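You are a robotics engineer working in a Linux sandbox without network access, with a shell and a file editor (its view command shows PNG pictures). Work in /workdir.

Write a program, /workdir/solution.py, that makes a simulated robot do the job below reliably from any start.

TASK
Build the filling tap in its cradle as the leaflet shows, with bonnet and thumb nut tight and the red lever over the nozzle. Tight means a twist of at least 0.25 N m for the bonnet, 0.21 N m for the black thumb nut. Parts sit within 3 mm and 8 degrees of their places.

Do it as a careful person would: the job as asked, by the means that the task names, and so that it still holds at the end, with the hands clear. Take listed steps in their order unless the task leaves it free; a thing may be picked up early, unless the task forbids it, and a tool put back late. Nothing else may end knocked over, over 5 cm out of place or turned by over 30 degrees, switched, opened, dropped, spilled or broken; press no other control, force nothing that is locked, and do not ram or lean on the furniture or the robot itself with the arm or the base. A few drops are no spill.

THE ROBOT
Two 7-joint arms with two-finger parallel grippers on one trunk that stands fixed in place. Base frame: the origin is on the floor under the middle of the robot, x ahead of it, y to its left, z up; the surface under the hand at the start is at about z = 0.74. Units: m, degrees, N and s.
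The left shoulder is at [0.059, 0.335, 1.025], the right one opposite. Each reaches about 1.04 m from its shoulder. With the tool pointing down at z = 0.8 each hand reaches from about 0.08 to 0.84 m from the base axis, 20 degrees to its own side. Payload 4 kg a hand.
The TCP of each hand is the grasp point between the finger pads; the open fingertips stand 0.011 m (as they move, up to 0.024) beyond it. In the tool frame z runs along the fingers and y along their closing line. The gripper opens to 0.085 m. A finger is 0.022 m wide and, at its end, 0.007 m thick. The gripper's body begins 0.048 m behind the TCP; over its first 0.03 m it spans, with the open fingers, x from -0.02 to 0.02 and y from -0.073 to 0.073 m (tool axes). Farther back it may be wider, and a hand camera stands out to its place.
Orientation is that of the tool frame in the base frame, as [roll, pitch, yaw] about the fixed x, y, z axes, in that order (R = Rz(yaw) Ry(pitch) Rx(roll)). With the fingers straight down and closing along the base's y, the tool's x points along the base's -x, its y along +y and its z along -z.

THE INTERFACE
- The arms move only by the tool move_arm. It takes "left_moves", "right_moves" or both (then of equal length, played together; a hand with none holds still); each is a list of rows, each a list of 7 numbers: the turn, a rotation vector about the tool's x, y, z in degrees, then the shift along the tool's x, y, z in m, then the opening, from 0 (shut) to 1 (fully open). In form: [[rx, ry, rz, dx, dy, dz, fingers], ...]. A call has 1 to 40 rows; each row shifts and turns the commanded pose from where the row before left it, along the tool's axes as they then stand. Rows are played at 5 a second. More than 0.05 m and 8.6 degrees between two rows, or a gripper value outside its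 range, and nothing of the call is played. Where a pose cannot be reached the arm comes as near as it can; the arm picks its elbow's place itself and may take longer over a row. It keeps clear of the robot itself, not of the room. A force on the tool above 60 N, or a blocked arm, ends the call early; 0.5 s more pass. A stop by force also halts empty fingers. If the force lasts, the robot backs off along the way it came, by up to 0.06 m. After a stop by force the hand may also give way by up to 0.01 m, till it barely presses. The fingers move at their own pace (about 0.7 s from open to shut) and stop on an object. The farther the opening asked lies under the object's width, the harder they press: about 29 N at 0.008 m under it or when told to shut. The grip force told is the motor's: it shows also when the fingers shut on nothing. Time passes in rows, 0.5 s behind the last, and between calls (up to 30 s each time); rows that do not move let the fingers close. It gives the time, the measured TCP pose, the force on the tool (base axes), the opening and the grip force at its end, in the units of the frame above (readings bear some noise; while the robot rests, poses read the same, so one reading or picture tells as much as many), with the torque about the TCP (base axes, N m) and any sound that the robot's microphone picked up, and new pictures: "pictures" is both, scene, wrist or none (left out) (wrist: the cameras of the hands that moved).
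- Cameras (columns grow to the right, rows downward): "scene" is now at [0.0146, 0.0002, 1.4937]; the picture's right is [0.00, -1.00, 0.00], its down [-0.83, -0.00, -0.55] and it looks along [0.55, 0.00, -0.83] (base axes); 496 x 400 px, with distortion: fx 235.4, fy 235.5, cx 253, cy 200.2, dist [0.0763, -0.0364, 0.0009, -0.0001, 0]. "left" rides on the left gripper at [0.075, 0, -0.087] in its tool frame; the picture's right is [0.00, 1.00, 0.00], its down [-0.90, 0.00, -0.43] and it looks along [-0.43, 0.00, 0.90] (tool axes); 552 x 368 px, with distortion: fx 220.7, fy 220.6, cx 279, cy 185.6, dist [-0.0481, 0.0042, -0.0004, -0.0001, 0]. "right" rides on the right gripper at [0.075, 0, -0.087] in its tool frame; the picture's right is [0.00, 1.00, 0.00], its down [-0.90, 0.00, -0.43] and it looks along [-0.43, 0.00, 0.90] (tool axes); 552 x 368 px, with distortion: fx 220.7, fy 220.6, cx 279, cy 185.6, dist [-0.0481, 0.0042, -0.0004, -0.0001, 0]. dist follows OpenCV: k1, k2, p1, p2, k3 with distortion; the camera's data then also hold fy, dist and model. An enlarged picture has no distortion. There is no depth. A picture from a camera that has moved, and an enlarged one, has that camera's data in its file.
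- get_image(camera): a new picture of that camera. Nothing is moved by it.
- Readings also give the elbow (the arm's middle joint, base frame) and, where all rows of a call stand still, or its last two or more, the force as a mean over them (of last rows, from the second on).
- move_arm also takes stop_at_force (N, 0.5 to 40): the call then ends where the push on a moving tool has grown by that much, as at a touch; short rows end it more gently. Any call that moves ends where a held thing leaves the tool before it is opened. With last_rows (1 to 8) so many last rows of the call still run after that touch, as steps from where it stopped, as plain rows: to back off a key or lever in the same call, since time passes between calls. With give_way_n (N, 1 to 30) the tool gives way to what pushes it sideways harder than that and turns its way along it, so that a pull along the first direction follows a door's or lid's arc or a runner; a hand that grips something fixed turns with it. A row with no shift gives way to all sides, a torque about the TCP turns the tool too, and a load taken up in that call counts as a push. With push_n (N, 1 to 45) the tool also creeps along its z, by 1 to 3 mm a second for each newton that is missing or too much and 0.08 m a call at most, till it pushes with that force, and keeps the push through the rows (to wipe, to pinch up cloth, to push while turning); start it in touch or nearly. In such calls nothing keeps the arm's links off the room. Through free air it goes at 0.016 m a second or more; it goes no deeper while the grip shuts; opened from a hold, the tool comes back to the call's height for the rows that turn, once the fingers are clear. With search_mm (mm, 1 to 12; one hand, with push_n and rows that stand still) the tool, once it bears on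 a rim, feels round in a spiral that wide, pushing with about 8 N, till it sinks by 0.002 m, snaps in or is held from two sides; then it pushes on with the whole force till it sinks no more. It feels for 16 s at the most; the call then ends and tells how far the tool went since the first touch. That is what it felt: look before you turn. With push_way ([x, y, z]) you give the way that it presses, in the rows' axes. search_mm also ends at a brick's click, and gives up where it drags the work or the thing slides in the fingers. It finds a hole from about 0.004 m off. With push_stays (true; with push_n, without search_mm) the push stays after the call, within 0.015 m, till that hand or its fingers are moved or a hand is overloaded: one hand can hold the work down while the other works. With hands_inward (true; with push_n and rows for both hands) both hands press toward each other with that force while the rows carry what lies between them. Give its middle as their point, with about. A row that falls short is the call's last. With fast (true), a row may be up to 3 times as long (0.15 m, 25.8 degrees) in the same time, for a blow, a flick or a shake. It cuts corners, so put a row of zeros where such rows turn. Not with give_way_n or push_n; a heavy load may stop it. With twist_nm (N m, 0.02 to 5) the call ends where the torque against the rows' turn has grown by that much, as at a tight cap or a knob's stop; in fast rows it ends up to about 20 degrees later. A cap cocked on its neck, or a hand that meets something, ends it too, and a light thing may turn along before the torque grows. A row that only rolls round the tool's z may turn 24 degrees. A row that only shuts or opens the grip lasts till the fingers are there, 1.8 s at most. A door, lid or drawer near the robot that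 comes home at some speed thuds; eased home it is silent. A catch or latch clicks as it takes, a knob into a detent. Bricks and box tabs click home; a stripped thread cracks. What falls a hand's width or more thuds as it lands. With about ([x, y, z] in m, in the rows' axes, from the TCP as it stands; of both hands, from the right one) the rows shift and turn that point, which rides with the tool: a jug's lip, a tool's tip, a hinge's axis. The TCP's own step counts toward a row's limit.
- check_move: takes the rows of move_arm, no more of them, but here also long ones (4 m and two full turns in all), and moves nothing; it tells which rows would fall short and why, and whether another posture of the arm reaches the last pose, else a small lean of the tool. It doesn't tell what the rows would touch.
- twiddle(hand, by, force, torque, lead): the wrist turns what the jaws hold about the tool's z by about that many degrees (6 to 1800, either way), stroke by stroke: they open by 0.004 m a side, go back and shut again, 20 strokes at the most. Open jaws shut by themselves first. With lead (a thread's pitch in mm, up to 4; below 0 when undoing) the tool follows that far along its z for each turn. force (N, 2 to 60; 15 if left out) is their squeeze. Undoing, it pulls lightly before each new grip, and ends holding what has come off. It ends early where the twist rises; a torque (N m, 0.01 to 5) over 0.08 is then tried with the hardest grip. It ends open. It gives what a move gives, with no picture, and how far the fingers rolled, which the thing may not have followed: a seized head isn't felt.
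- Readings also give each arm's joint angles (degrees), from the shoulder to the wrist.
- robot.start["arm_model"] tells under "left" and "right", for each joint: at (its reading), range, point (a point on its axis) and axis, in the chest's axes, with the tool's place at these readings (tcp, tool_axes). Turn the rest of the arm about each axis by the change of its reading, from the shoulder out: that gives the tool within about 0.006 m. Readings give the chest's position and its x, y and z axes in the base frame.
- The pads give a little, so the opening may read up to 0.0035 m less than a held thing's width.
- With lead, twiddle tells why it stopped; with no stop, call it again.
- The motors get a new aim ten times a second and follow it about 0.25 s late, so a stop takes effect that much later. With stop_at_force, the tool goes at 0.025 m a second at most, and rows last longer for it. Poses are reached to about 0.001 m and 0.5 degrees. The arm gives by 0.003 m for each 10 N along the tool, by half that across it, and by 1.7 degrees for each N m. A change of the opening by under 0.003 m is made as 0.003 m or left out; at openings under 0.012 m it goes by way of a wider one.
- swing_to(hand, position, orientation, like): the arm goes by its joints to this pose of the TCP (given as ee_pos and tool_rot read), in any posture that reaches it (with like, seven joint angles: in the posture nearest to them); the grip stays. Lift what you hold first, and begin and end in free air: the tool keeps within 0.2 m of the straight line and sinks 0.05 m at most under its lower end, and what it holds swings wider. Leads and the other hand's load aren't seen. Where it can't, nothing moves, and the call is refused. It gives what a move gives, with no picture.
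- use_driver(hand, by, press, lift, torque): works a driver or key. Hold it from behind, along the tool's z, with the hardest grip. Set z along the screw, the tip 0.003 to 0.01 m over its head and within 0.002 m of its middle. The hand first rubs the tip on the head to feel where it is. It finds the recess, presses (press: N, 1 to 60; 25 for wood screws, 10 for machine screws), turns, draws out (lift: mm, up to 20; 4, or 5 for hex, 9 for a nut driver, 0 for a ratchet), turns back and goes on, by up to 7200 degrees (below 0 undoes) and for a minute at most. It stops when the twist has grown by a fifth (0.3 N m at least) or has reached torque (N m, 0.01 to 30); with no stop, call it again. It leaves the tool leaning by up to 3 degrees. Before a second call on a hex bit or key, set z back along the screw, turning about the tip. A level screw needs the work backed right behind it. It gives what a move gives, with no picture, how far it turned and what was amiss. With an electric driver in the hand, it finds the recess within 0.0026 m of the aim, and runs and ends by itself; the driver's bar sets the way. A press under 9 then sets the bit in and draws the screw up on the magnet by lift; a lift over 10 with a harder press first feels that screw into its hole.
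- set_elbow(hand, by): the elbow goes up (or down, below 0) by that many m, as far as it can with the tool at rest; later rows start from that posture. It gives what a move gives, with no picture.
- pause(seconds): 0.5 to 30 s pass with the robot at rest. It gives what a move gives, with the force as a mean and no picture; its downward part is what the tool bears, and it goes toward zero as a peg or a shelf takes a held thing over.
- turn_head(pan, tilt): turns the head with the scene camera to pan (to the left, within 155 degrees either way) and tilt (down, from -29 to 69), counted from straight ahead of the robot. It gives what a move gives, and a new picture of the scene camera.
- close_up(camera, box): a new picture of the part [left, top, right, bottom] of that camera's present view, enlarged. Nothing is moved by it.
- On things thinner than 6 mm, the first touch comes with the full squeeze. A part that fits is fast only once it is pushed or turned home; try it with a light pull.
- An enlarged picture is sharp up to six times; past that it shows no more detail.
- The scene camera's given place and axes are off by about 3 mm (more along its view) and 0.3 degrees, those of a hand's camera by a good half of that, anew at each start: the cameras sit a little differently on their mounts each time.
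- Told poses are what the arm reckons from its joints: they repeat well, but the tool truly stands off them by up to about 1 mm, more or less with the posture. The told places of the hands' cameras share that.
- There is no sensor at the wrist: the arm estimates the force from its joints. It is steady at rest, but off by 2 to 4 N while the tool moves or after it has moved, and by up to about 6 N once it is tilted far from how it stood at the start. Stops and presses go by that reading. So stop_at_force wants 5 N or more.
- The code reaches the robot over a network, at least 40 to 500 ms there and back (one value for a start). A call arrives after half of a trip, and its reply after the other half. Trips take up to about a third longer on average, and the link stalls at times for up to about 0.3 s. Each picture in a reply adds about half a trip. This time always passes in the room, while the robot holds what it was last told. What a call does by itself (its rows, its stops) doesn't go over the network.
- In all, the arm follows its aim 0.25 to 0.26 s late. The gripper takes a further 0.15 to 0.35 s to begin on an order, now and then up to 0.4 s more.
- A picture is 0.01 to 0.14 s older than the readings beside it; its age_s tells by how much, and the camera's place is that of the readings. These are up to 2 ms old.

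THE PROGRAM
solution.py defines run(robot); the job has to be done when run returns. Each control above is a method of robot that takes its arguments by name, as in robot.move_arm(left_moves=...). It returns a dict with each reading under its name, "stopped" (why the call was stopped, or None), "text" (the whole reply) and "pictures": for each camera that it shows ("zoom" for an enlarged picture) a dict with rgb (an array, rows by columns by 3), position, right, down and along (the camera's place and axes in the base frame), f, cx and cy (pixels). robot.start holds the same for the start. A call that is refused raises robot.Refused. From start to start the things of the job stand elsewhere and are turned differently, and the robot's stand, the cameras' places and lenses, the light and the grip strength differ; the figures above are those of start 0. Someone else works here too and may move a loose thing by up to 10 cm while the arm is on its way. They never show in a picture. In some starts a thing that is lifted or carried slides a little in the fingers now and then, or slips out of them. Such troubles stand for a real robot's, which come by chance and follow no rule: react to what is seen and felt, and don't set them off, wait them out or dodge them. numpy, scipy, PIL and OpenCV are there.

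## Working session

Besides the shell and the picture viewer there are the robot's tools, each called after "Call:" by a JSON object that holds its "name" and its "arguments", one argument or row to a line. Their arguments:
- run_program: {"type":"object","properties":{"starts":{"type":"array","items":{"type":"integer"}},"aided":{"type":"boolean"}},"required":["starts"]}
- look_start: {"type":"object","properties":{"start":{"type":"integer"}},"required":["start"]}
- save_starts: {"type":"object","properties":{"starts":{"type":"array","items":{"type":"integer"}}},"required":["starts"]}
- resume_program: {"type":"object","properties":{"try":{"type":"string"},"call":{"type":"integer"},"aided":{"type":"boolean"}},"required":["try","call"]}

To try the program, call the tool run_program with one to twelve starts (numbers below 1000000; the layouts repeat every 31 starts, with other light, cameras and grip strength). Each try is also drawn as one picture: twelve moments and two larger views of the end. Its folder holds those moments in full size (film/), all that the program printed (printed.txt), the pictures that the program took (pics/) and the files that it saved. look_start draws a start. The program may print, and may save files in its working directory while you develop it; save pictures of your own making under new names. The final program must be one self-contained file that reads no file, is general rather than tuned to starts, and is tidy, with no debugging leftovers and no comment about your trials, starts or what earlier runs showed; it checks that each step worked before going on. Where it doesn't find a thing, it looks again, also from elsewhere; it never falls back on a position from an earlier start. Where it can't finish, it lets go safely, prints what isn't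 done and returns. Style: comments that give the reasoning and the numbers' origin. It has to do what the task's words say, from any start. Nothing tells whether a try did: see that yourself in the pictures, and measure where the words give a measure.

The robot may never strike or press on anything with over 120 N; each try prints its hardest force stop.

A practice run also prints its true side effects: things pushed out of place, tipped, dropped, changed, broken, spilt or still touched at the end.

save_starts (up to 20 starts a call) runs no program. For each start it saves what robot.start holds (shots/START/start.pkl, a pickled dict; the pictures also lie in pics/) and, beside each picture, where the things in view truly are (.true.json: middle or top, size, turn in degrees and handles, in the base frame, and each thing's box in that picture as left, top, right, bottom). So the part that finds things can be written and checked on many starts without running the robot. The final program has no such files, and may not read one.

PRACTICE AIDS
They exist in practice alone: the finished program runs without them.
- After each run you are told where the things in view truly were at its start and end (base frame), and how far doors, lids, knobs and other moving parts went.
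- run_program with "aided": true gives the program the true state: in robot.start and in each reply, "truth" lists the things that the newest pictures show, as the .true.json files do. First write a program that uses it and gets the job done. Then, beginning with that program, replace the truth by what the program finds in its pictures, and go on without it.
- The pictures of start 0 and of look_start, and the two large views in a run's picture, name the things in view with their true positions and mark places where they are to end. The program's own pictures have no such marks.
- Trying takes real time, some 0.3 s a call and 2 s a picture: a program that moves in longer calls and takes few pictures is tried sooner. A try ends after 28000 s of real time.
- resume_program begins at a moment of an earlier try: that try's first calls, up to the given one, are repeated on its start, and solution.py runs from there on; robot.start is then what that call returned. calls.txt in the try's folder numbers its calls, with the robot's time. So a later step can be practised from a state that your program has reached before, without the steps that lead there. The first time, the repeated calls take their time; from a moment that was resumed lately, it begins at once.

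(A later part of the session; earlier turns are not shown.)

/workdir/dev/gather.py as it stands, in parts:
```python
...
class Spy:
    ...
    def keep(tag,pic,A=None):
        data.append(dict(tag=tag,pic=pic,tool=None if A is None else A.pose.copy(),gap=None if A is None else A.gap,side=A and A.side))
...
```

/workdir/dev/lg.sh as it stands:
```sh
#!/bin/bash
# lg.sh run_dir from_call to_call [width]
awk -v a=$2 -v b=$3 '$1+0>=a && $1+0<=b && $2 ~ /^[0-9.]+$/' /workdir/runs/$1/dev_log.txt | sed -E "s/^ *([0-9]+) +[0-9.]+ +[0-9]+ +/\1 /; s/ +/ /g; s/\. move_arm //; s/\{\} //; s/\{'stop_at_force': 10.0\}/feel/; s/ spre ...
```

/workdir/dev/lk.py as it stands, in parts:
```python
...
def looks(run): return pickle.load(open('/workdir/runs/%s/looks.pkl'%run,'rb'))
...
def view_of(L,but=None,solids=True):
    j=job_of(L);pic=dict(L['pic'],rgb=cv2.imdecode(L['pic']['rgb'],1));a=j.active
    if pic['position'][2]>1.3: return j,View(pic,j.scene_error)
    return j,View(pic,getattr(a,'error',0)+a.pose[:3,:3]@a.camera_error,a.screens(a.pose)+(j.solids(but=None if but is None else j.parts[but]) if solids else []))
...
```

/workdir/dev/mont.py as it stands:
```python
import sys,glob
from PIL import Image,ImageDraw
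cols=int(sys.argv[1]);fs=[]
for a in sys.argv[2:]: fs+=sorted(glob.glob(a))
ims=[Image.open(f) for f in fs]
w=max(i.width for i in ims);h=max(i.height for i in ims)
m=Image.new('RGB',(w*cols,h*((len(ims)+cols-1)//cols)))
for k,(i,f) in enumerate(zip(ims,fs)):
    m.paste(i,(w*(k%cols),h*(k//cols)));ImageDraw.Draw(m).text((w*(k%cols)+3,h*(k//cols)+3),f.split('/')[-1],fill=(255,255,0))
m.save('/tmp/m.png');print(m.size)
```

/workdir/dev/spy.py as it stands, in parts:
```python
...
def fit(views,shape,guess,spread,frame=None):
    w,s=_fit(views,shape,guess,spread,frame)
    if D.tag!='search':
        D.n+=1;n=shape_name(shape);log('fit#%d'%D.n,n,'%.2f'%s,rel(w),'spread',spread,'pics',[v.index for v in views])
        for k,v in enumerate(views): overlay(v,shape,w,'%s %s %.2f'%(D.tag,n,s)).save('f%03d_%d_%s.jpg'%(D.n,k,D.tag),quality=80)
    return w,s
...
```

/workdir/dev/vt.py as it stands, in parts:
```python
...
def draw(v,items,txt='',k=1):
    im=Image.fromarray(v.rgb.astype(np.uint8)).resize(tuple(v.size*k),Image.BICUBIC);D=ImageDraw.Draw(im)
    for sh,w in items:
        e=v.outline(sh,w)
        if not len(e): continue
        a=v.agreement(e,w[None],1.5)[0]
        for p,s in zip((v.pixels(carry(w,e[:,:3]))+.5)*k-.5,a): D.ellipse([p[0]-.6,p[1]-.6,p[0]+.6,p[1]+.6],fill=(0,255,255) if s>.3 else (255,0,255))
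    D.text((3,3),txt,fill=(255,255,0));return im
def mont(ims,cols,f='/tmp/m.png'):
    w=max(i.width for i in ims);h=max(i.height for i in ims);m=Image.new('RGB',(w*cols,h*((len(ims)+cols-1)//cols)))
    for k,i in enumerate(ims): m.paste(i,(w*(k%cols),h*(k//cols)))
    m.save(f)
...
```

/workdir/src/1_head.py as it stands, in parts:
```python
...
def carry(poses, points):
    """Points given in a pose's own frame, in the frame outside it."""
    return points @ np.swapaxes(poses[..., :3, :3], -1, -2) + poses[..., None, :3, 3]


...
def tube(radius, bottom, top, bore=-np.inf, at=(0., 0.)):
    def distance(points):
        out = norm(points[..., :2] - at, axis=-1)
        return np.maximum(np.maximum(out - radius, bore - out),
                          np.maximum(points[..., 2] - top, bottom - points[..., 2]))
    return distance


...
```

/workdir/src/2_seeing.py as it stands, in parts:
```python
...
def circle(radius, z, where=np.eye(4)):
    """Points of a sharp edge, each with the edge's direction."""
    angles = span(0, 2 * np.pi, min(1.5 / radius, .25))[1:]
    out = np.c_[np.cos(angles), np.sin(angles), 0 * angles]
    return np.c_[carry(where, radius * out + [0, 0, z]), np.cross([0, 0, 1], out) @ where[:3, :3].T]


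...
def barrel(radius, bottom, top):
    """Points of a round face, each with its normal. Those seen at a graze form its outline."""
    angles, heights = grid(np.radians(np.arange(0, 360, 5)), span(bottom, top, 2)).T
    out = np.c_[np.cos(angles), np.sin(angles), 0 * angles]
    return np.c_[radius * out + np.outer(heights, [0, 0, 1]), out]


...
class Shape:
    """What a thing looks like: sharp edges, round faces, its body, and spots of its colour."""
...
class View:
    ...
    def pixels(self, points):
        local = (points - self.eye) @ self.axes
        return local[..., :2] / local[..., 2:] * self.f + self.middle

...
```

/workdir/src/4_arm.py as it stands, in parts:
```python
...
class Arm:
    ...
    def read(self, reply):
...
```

```bash
cd /workdir && ls runs/030_start32/f06[0-6]* && python3 dev/mont.py 2 runs/030_start32/f061_* runs/030_start32/f066_* runs/030_start38/$(ls runs/030_start38 | grep -E "^f0" | head -0) 2>&1 | tail -1; grep -B3 -E "found.*lever None" runs/030_start38/dev_log.txt | head -4 | cut -c1-160
```

```text
runs/030_start32/f060_0_inspect.jpg
runs/030_start32/f061_0_inspect.jpg
runs/030_start32/f062_0_inspect.jpg
runs/030_start32/f062_1_inspect.jpg
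runs/030_start32/f063_0_inspect.jpg
runs/030_start32/f063_1_inspect.jpg
runs/030_start32/f064_0_inspect.jpg
runs/030_start32/f064_1_inspect.jpg
runs/030_start32/f065_0_inspect.jpg
runs/030_start32/f066_0_inspect.jpg
IsADirectoryError: [Errno 21] Is a directory: 'runs/030_start38/'
  78  187.6   380     fit#39 brown collar 0.60 [  -7.76 -147.97    0.      0.      0.      0.  ] spread (7, 7, 0, 0, 0, 0) pics [28]
  78  187.6   380     fit#40 red lever 0.13 [  95.63 -103.      8.    -11.77    0.      0.  ] spread (7, 7, 0, 12, 0, 0) pics [28]
  78  187.6   380     fit#41 washer 0.53 [  39.53 -100.06    8.      0.      0.      0.  ] spread (7, 7, 0, 0, 0, 0) pics [28]
  78  187.6   384       found 4s lever None;
```

```bash
cd /workdir && python3 dev/mont.py 2 runs/030_start32/f061_0_inspect.jpg runs/030_start32/f066_0_inspect.jpg runs/030_start38/f040_0_inspect.jpg runs/030_start46/f121_0_look_at_tap.jpg
```

```text
(1104, 744)
```

View /tmp/m.png

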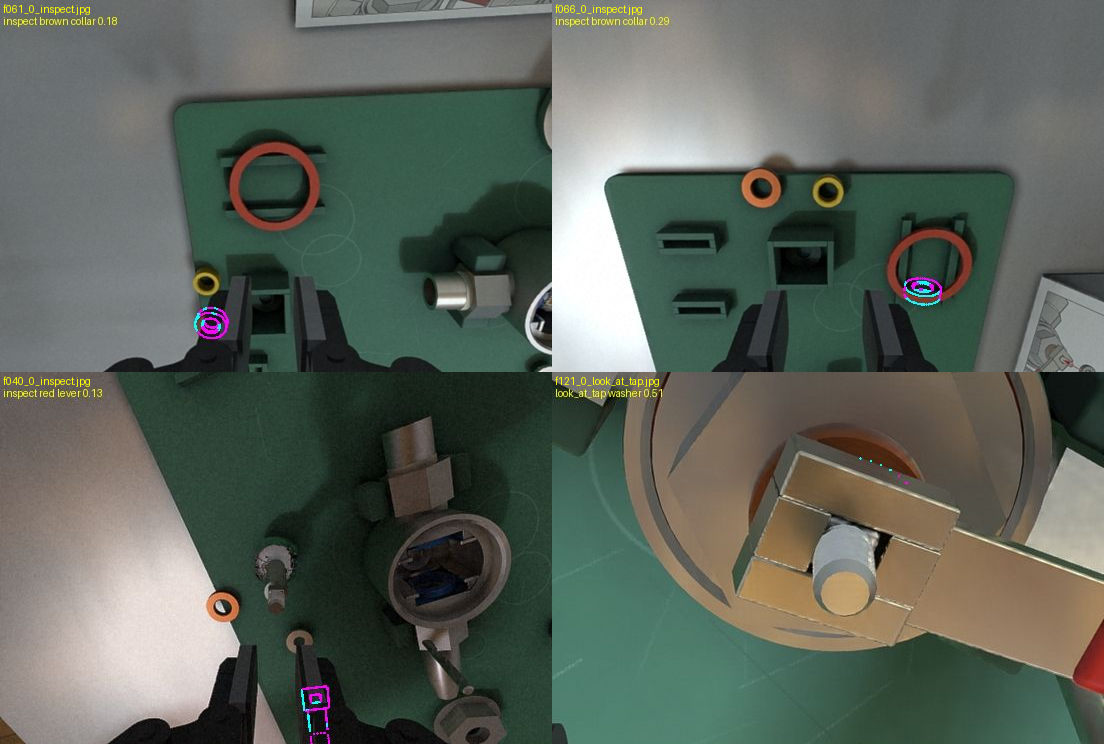

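```bash
cd /workdir && dev/lg.sh 030_start46 122 153 165 | grep -vE "plan|fit#" | cut -c1-165
```

```text
122 held [-1.06 26.05 22.33 90. 0. 180.]
122 TRUE bonnet gasket [13.5 -22. 127.] yaw 30.0 tilt 1 z [125. 130.] cast -90.0
124 l 2 tcp [-23.48 -12.52 146.97] h 120.3 lean 0.5 gap 8.5 F [0.9 0. -1.7] Mz -0.12 
125 l 4 feel tcp [-23.37 -12.22 132.67] h 119.7 lean 0.2 gap 8.5 F [-0.6 1. 0.6] Mz -0.06 
125 < bring [-22.73 -12.59 92.83 120.2 0. 180.]
126 l 9 feel tcp [-23.07 -12.12 92.37] h 119.7 lean 0.2 gap 8.5 F [-0.2 1.2 0.] Mz -0.05 
127 l 2 tcp [-23.07 -12.22 92.47] h 120.2 lean 0.2 gap 13.1 F [-0.2 1.1 -0.4] Mz -0.02 
127 > settle [red gasket]
127 > look_at_tap [red gasket]
128 l 5 tcp [-23.46 -11.81 146.37] h 120.2 lean 0.6 gap 13.1 F [0.8 0.2 -1.] Mz -0.09 
129 l 2 tcp [6.94 -14.08 147.37] h 119.2 lean 3.0 gap 60.5 F [-1.7 1.5 0.1] Mz -0.23 
131 l 14 tcp [-14.84 -5.93 147.67] h 19.3 lean 2.9 gap 60.5 F [-0.4 -0.1 -1.3] Mz -0.17 
132 < look_at_tap [-1.38 -0.44 52.47 -1.01 10.8 -5.39]
132 TRUE ball stem [-0.5 0. 55.] yaw 1.0 tilt 0 z [5. 106.] cast -90.0
132 TRUE bonnet gasket [-0.5 0. 53.] yaw 31.0 tilt 10 z [45. 61.] cast -90.0
132 > press [red gasket, 46.50, -154.28]
133 l 14 tcp [-0.53 -0.36 148.87] h 116.2 lean 6.9 gap 40.5 F [-0.9 0.7 0.2] Mz -0.24 
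134 l 16 feel tcp [0.77 -1.17 78.17] h 115.4 lean 6.3 gap 40.7 F [-1. 1.9 6.8] Mz -0.04 
135 l 2 tcp [0.67 -1.27 78.27] h 115.4 lean 6.3 gap 40.5 F [0.2 1.3 2.] Mz -0.07 
136 l 8 {'push_n': 14} tcp [0.57 -0.77 75.37] h 115.4 lean 6.3 gap 41.2 F [-3.1 4.6 13.7] Mz -0.10 
136 < press False
136 > look_at_tap [red gasket]
137 l 6 tcp [-0.13 -0.86 86.17] h 115.4 lean 6.3 gap 40.5 F [0.6 1.9 1.3] Mz -0.22 STOP row 2 the held thing left the tool; 
137 TROUBLE look_at_tap the left arm stopped in row 2 the held thing left the tool; the commanded pose is now the measured one
137 TROUBLE settle the left arm stopped in row 2 the held thing left the tool; the commanded pose is now the measured one
137 TROUBLE fit_part the left arm stopped in row 2 the held thing left the tool; the commanded pose is now the measured one
137 > fit_part [red gasket]
137 > settle [red gasket]
137 > look_at_tap [red gasket]
138 l 6 tcp [-0.03 -1.66 148.17] h 115.5 lean 7.2 gap 40.5 F [0.8 1.8 -0.3] Mz -0.26 
139 l 3 tcp [6.04 -13.48 148.87] h 118.4 lean 3.2 gap 60.5 F [-1.8 0.9 0.] Mz -0.12 
141 l 14 tcp [-14.04 -5.83 147.17] h 18.2 lean 2.4 gap 60.5 F [0.3 2. -0.6] Mz -0.26 
142 < look_at_tap [-0.96 0.1 48.72 0.27 2.42 6.32]
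142 TRUE ball stem [-0.5 0. 55.] yaw 1.0 tilt 0 z [5. 106.] cast -90.0
142 TRUE bonnet gasket [-0.5 0. 50.] yaw 31.0 tilt 5 z [46. 55.] cast -90.0
142 > press [red gasket, 46.50, 111.15]
143 l 2 tcp [-0.73 -0.16 147.87] h 21.0 lean 6.1 gap 40.5 F [-1.5 2.1 0.8] Mz -0.20 
144 l 16 feel tcp [-0.22 0.54 78.17] h 21.1 lean 6.1 gap 40.5 F [-2.4 2.1 4.4] Mz -0.12 
145 l 2 tcp [-0.23 -0.36 78.57] h 21.0 lean 6.1 gap 40.5 F [-0.5 -0.1 1.4] Mz -0.19 
146 l 8 {'push_n': 14} tcp [-0.52 0.94 74.47] h 21.0 lean 6.2 gap 41.2 F [-1.7 2.7 13.6] Mz -0.05 
146 < press True
146 > look_at_tap [red gasket]
147 l 6 tcp [-0.03 -0.16 91.67] h 21.0 lean 6.1 gap 40.5 F [-0.8 0.3 1.3] Mz -0.29 STOP row 3 the held thing left the tool; 
147 TROUBLE look_at_tap the left arm stopped in row 3 the held thing left the tool; the commanded pose is now the measured one
147 TROUBLE settle the left arm stopped in row 3 the held thing left the tool; the commanded pose is now the measured one
147 TROUBLE fit_part the left arm stopped in row 3 the held thing left the tool; the commanded pose is now the measured one
147 > fit_part [red gasket]
147 > settle [red gasket]
147 > look_at_tap [red gasket]
148 l 5 tcp [0.07 -0.56 147.67] h 21.0 lean 6.1 gap 40.5 F [0.7 0.5 -1.8] Mz -0.16 
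149 l 3 tcp [-15.64 -5.32 148.17] h 19.0 lean 2.6 gap 60.5 F [-0.4 1.6 -1.9] Mz -0.26 
151 l 14 tcp [7.24 -13.48 147.47] h 118.9 lean 2.8 gap 60.5 F [0.2 1.4 -0.1] Mz -0.14 
152 < look_at_tap [-0.52 0.21 46.8 -0.05 -1.38 2.]
152 TRUE ball stem [-0.5 0. 55.] yaw 1.0 tilt 0 z [5. 106.] cast -90.0
152 TRUE bonnet gasket [-0.5 0. 49.] yaw 30.0 tilt 2 z [46. 52.] cast -90.0
152 > fit_part [bonnet]
152 > fetch [bonnet]
153 l 17 tcp [-505.23 -319.4 280.37] h 105.1 lean 0.4 gap 60.5 F [0.1 0.5 -0.2] Mz -0.15 
153 > inspect [bonnet, right, [-14.23 94.6 35.67 117.33 -6. 180.]]
```

```bash
cd /workdir && for r in 46 39 38 37; do echo == $r; awk '/> set_lever/{p=1} {a[NR]=$0} p&&!s{s=NR} END{for(i=s-6;i<=NR;i++) print a[i]}' runs/030_start$r/dev_log.txt | grep -E "TRUE (ball|red)|< look|gap 1[67]" | sed -E 's/ +/ /g; s/ J \[.*//' | cut -c1-130; done; grep -h "Mz 0.[3-9]\|Mz 1\.\|STOP row.*torque" runs/030_start{46,39,37}/dev_log.txt | sed -E 's/ +/ /g; s/ J \[[^]]*\]//; s/\. move_arm//; s/\(.*//' | cut -c1-140 | head -40
```

```text
== 46
 630 1331.8 2949 < look_at_tap [ 0.66 0.27 94.5 -0.04 1.64 -1.49]
 630 1331.8 2949 TRUE ball stem [ 0.48 0.72 56. ] yaw -8.0 tilt 1 z [ 5. 106.] cast -91.0
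 630 1331.8 2949 TRUE red lever [55.51 -0.32 88. ] yaw -1.0 tilt 1 z [83. 93.] cast -91.0
 633 1338.8 2956 . move_arm r 2 {} tcp [ 80.09 2.61 110.83] h -178.5 lean 0.3 gap 17.3 F [ 0.5 -0.3 0.1] Mz -0.02
 639 1346.8 2966 < look_at_tap [ 0.76 0.44 85.85 1.65 1.4 0.01]
 639 1346.8 2966 TRUE ball stem [ 0.5 -0.28 56. ] yaw -5.0 tilt 1 z [ 5. 106.] cast -91.0
 639 1346.8 2966 TRUE red lever [56.46 2.7 88. ] yaw 2.0 tilt 1 z [83. 93.] cast -91.0
== 39
 517 1125.6 2623 < look_at_tap [ 2. -0.07 96.47 -0.03 1.99 -0.88]
 517 1125.6 2623 TRUE ball stem [ 0.48 0.72 56. ] yaw 171.0 tilt 1 z [ 5. 106.] cast -91.0
 517 1125.6 2623 TRUE red lever [56.51 -0.3 88. ] yaw -1.0 tilt 1 z [83. 93.] cast -91.0
 520 1132.8 2633 . move_arm r 2 {} tcp [ 80.08 2.44 110.43] h -178.1 lean 0.1 gap 17.2 F [3.1 0.6 1.6] Mz 0.04
 526 1140.7 2642 < look_at_tap [ 1.99 0.41 84.47 1.13 1.7 0.67]
 526 1140.7 2642 TRUE ball stem [ 0.5 -0.28 56. ] yaw 174.0 tilt 1 z [ 5. 106.] cast -91.0
 526 1140.7 2642 TRUE red lever [56.48 1.7 88. ] yaw 2.0 tilt 1 z [83. 93.] cast -91.0
== 38
 472 1043.0 2207 < look_at_tap [ 2.29 -0.05 97.05 0.03 1.89 0.81]
 472 1043.0 2207 TRUE ball stem [ 1.5 1. 56. ] yaw -8.0 tilt 1 z [ 5. 106.] cast -90.0
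 472 1043.0 2207 TRUE red lever [56.5 -1. 88. ] yaw -1.0 tilt 1 z [83. 93.] cast -90.0
 475 1051.2 2216 . move_arm r 2 {} tcp [ 80.12 1.94 111.05] h -178.2 lean 0.1 gap 17.2 F [1.5 0. 0.4] Mz -0.06
 481 1059.1 2226 < look_at_tap [ 2. -0.52 84.2 1.88 0.93 2. ]
 481 1059.1 2226 TRUE ball stem [ 1.5 0. 56. ] yaw -5.0 tilt 1 z [ 5. 106.] cast -90.0
 481 1059.1 2226 TRUE red lever [56.5 2. 88. ] yaw 1.0 tilt 1 z [83. 93.] cast -90.0
== 37
 424 1000.2 2067 < look_at_tap [ 1.3 0.05 95.47 -0.01 1.78 -0.31]
 424 1000.2 2067 TRUE ball stem [ 1.5 -0.26 56. ] yaw -8.0 tilt 1 z [ 5. 106.] cast -91.0
 424 1000.2 2067 TRUE red lever [56.51 -0.3 88. ] yaw 0.0 tilt 1 z [83. 93.] cast -91.0
 427 1007.0 2076 . move_arm l 2 {} tcp [ 79.82 2.75 111.33] h 1.5 lean 0.2 gap 17.3 F [1.9 2.3 2.4] Mz 0.17
 433 1015.3 2087 < look_at_tap [ 1.39 0.73 85.64 1.38 1.69 2.04]
 433 1015.3 2087 TRUE ball stem [ 1.5 -0.26 56. ] yaw -6.0 tilt 1 z [ 5. 106.] cast -91.0
 433 1015.3 2087 TRUE red lever [56.48 1.7 88. ] yaw 2.0 tilt 1 z [83. 93.] cast -91.0
 211 542.2 967  r 38 {'push_n': 6, 'twist_nm': 0.33} tcp [ 0.04 0.08 85.03] h 144.2 lean 0.4 gap 43.9 F [ 0.8 -0.2 -0.2] Mz -0.44 STOP row 1
 215 549.6 985  r 5 {} tcp [ 0.24 0.28 90.03] h -158.8 lean 0.2 gap 43.9 F [ 0.9 -1.6 -0.3] Mz 0.93 
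 348 778.3 1390  r 20 {'push_n': 6, 'twist_nm': 0.33} tcp [ 1.2 -0.5 116.73] h 144.8 lean 0.9 gap 28.8 F [-0.1 0.2 -1.4] Mz -0.09 STOP row 8
 380 843.3 1565  r 20 {'push_n': 6, 'twist_nm': 0.33} tcp [ 1.61 -1.5 115.83] h 140.1 lean 0.9 gap 29.2 F [-0.1 0. -0.6] Mz 0.03 STOP row 8 
 412 903.4 1727  r 20 {'push_n': 6, 'twist_nm': 0.33} tcp [ 0.7 -0. 116.13] h 138.2 lean 0.9 gap 29.2 F [ 0.4 0.8 -1.1] Mz 0.01 STOP row 8 
 444 967.3 1905  r 20 {'push_n': 6, 'twist_nm': 0.33} tcp [ 0.1 0.19 116.73] h 145.5 lean 0.6 gap 29.2 F [-0.2 -0.2 -0.1] Mz 0.03 STOP row 7
 486 1049.3 2123  r 20 {'push_n': 6, 'twist_nm': 0.33} tcp [ 0.6 -0.51 116.23] h 144.3 lean 0.3 gap 29.2 F [-0.8 -0.4 -1.4] Mz -0.04 STOP ro
 518 1111.9 2310  r 20 {'push_n': 6, 'twist_nm': 0.33} tcp [ 0.69 0.8 117.13] h 62.1 lean 0.5 gap 29.2 F [-0.2 -0.1 0.6] Mz -0.03 STOP row 1
 554 1189.4 2536  r 20 {'push_n': 6, 'twist_nm': 0.33} tcp [ 0.8 0.2 116.83] h 148.9 lean 0.1 gap 29.2 F [ 0.5 -1. 0.4] Mz 0.01 STOP row 5 
 590 1266.8 2790  r 20 {'push_n': 6, 'twist_nm': 0.33} tcp [ 0.19 0.99 116.83] h 148.4 lean 0.2 gap 29.2 F [-0.2 -0.6 -0.3] Mz -0.06 STOP ro
 620 1316.7 2920  r 20 {'push_n': 6, 'twist_nm': 0.33} tcp [ 0.69 1.1 122.23] h 171.7 lean 0.1 gap 29.7 F [-0.2 -1.3 0.1] Mz 0.01 STOP row 5
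 624 1324.1 2940  r 7 {} tcp [ 0.59 0.99 122.23] h -137.3 lean 0.1 gap 29.7 F [ 0.7 -2.2 -1.6] Mz 0.49 
 231 564.7 1133  r 38 {'push_n': 6, 'twist_nm': 0.33} tcp [-0.1 -0.09 86.13] h -153.6 lean 0.5 gap 44.1 F [-1.1 0.4 1. ] Mz -0.17 STOP row 7
 235 570.8 1155  r 5 {} tcp [ 0.2 -0.19 90.23] h -156.7 lean 0.1 gap 44.1 F [ 0.1 -0.8 2.7] Mz 0.68 
 369 805.5 1590  r 20 {'push_n': 6, 'twist_nm': 0.33} tcp [ 5.3 0.53 117.83] h -179.7 lean 0.8 gap 29.2 F [0.1 0.8 1. ] Mz 0.09 STOP row 4 
 401 865.8 1771  r 20 {'push_n': 6, 'twist_nm': 0.33} tcp [ -0.09 -0.03 117.43] h 141.2 lean 0.3 gap 29.2 F [ 0.9 -0.5 -0.3] Mz -0.21 STOP r
 445 972.8 2109  r 20 {'push_n': 6, 'twist_nm': 0.33} tcp [ 6.43 -2.15 117.13] h 148.6 lean 0.8 gap 29.2 F [3. 1.3 1.5] Mz 0.03 STOP row 7 
 477 1038.9 2357  r 20 {'push_n': 6, 'twist_nm': 0.33} tcp [ 2.58 2.2 118.53] h 55.7 lean 0.6 gap 29.2 F [ 2.7 -1.4 0.5] Mz -0.23 STOP row 1
 503 1102.0 2565  r 20 {'push_n': 6, 'twist_nm': 0.33} tcp [ 1.4 0.59 116.83] h 62.6 lean 0.1 gap 29.2 F [ 0.7 -0.5 0.7] Mz -0.04 STOP row 1
 511 1118.5 2614  r 7 {} tcp [ 1.5 0.59 122.73] h -135.9 lean 0.4 gap 29.6 F [ 2.9 2.1 -0.2] Mz 0.30 
 171 453.6 852  l 38 {'push_n': 6, 'twist_nm': 0.33} tcp [ 0.54 0.98 83.63] h -6.2 lean 0.3 gap 43.9 F [0. 2.1 1. ] Mz 0.17 STOP row 33 
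 191 489.9 923  l 5 {} tcp [ 0.34 0.18 89.53] h 149.5 lean 0.4 gap 43.9 F [0.4 1.3 0.7] Mz 0.34 
 195 496.7 940  l 5 {} tcp [ 0.64 0.78 89.43] h 145.0 lean 0.1 gap 43.9 F [1.6 0.3 0.4] Mz 0.55 
 326 755.5 1344  l 20 {'push_n': 6, 'twist_nm': 0.33} tcp [ 1.14 -0.01 117.93] h -25.5 lean 0.2 gap 28.8 F [0.7 1. 0.3] Mz -0.06 STOP row 19
 386 935.5 1885  l 20 {'push_n': 6, 'twist_nm': 0.33} tcp [ 1.04 0.59 122.33] h 91.6 lean 0.4 gap 29.2 F [2.3 0.9 2.1] Mz 0.20 STOP row 8 
 394 949.3 1926  l 7 {} tcp [ 0.95 -0.21 122.43] h 131.4 lean 0.2 gap 29.2 F [1.7 1.2 0.4] Mz 0.32 
 395 950.8 1931  l 2 {} tcp [ 0.95 -0.21 122.43] h 131.4 lean 0.2 gap 42.3 F [2.2 1.1 0.4] Mz 0.30 
 398 955.6 1946  l 7 {} tcp [ 1.23 1.09 122.43] h 121.7 lean 0.2 gap 29.2 F [0.6 0.6 0.6] Mz 0.30 
 414 983.8 2036  l 20 {'push_n': 6, 'twist_nm': 0.33} tcp [ 1.23 1.69 122.03] h 76.6 lean 0.2 gap 29.7 F [2.3 1.8 1.9] Mz 0.18 STOP row 9 
 418 991.7 2056  l 7 {} tcp [ 0.93 1.69 122.13] h 127.4 lean 0.1 gap 29.7 F [2. 1.3 0.6] Mz 0.43 
```

```bash
cd /workdir && cat dev/sub.py && cat > /tmp/t1.py <<'E'
exec(open('/workdir/dev/lk.py').read())
ims=[]
for run in ['030_start46','030_start38','030_start37','030_start39']:
    Ls=looks(run)
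    for L in Ls:
        b=sum(p[1] for p in L['state']['parts'])
        if L['tag']=='look_at_tap' and b in (7,8) :
            j,v=view_of(L,solids=False)
            out=[]
            for r1,r2,dz in ((3,4.1,1),(3,4,1),(2.8,3.9,1.1),(3.1,4.1,.8)):
                END=Shape([circle(r1,106),circle(r2,106-dz)],[barrel(r2,97,106-dz)],[tube(r2,0,106-dz)])
                w,s=fit([v],END,j.casting,(3,3,0,0,0,0));out.append('%.2f'%s)
                if r2==4.1 and r1==3: keep=(END,w)
            print(run,b,(inv(j.casting)@keep[1])[:2,3],*out)
            if len(ims)<8:
                im=draw(v,[keep],run,2);c=v.pixels(carry(keep[1],np.array([[0,0,103.]])))[0]*2;ims.append(im.crop((c[0]-130,c[1]-130,c[0]+130,c[1]+130)))
mont(ims,4)
E
python3 /tmp/t1.py
```

```text
def sub(f,a,b):
    f='/workdir/'+f;s=open(f).read(); assert s.count(a)==1,(f,a,s.count(a)); open(f,'w').write(s.replace(a,b))
def between(f,a,b,new):
    f='/workdir/'+f;s=open(f).read(); assert s.count(a)==1,(f,a,s.count(a)); i=s.index(a); j=s.index(b,i+1) if b else len(s); open(f,'w').write(s[:i]+new+s[j:])
030_start46 7 [-0.15 -0.33] 0.67 0.68 0.50 0.62
030_start46 7 [-0.37 -0.17] 0.57 0.59 0.47 0.51
030_start46 8 [ 1.63 -0.39] 0.53 0.52 0.45 0.51
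030_start46 8 [ 1.34 -0.33] 0.50 0.52 0.50 0.48
030_start38 7 [-0.07 -0.75] 0.55 0.62 0.49 0.49
030_start38 7 [ 0.08 -0.3 ] 0.51 0.52 0.40 0.47
030_start38 8 [ 1.66 -0.1 ] 0.41 0.41 0.40 0.40
030_start38 8 [ 1.1  -0.37] 0.40 0.43 0.45 0.38
030_start37 7 [-0.54  0.14] 0.54 0.56 0.56 0.53
030_start37 7 [-0.5   0.82] 0.61 0.65 0.55 0.55
030_start37 8 [1.68 0.23] 0.43 0.43 0.44 0.43
030_start37 8 [1.31 0.6 ] 0.52 0.56 0.58 0.50
030_start39 7 [ 0.28 -0.45] 0.61 0.62 0.51 0.57
030_start39 7 [ 0.19 -0.32] 0.55 0.55 0.45 0.50
030_start39 8 [1.49 0.4 ] 0.49 0.46 0.45 0.48
030_start39 8 [1.6  0.78] 0.54 0.55 0.54 0.52
```

View /tmp/m.png

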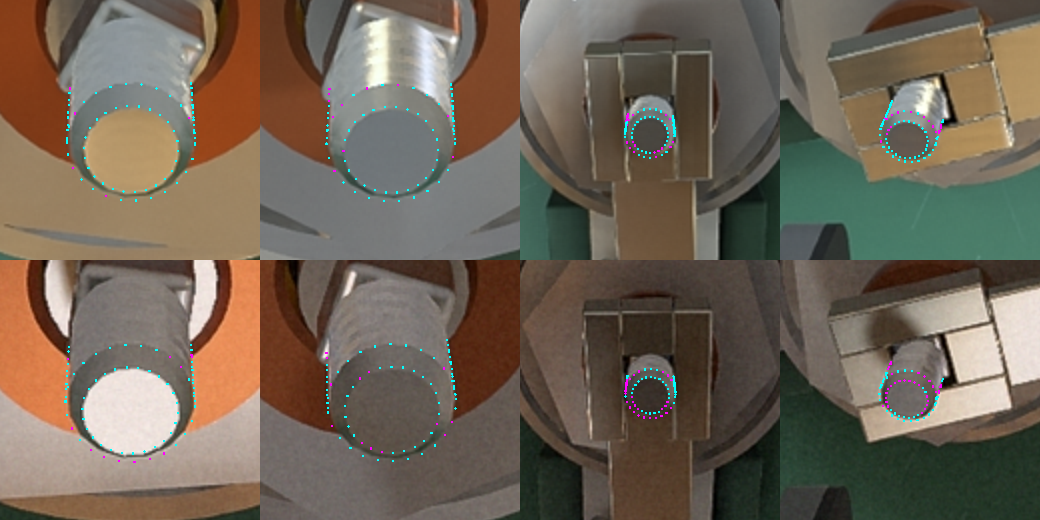

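```bash
cd /workdir && cat > /tmp/t1.py <<'E'
exec(open('/workdir/dev/lk.py').read())
V=[]
for run in ['030_start46','030_start38','030_start37','030_start39']:
    for L in looks(run):
        b=sum(p[1] for p in L['state']['parts'])
        if L['tag']=='look_at_tap' and b in (6,7) : V.append(view_of(L,solids=False))
print(len(V))
for r1,r2,dz in ((3,4,1),(3,4,1.3),(3,3.9,1.3),(2.9,3.9,1.3),(2.9,4,1.5),(2.9,3.9,1.6),(3,3.9,1.6),(3.05,3.95,1.2)):
    END=Shape([circle(r1,106),circle(r2,106-dz)],[barrel(r2,97,106-dz)],[tube(r2,0,106-dz)])
    s=[fit([v],END,j.casting,(3,3,0,0,0,0))[1] for j,v in V];print(r1,r2,dz,np.mean(s).round(3),np.min(s).round(2))
E
python3 /tmp/t1.py
```

```text
16
3 4 1 0.585 0.48
3 4 1.3 0.626 0.51
3 3.9 1.3 0.558 0.44
2.9 3.9 1.3 0.553 0.44
2.9 4 1.5 0.629 0.54
2.9 3.9 1.6 0.543 0.43
3 3.9 1.6 0.555 0.42
3.05 3.95 1.2 0.58 0.47
```

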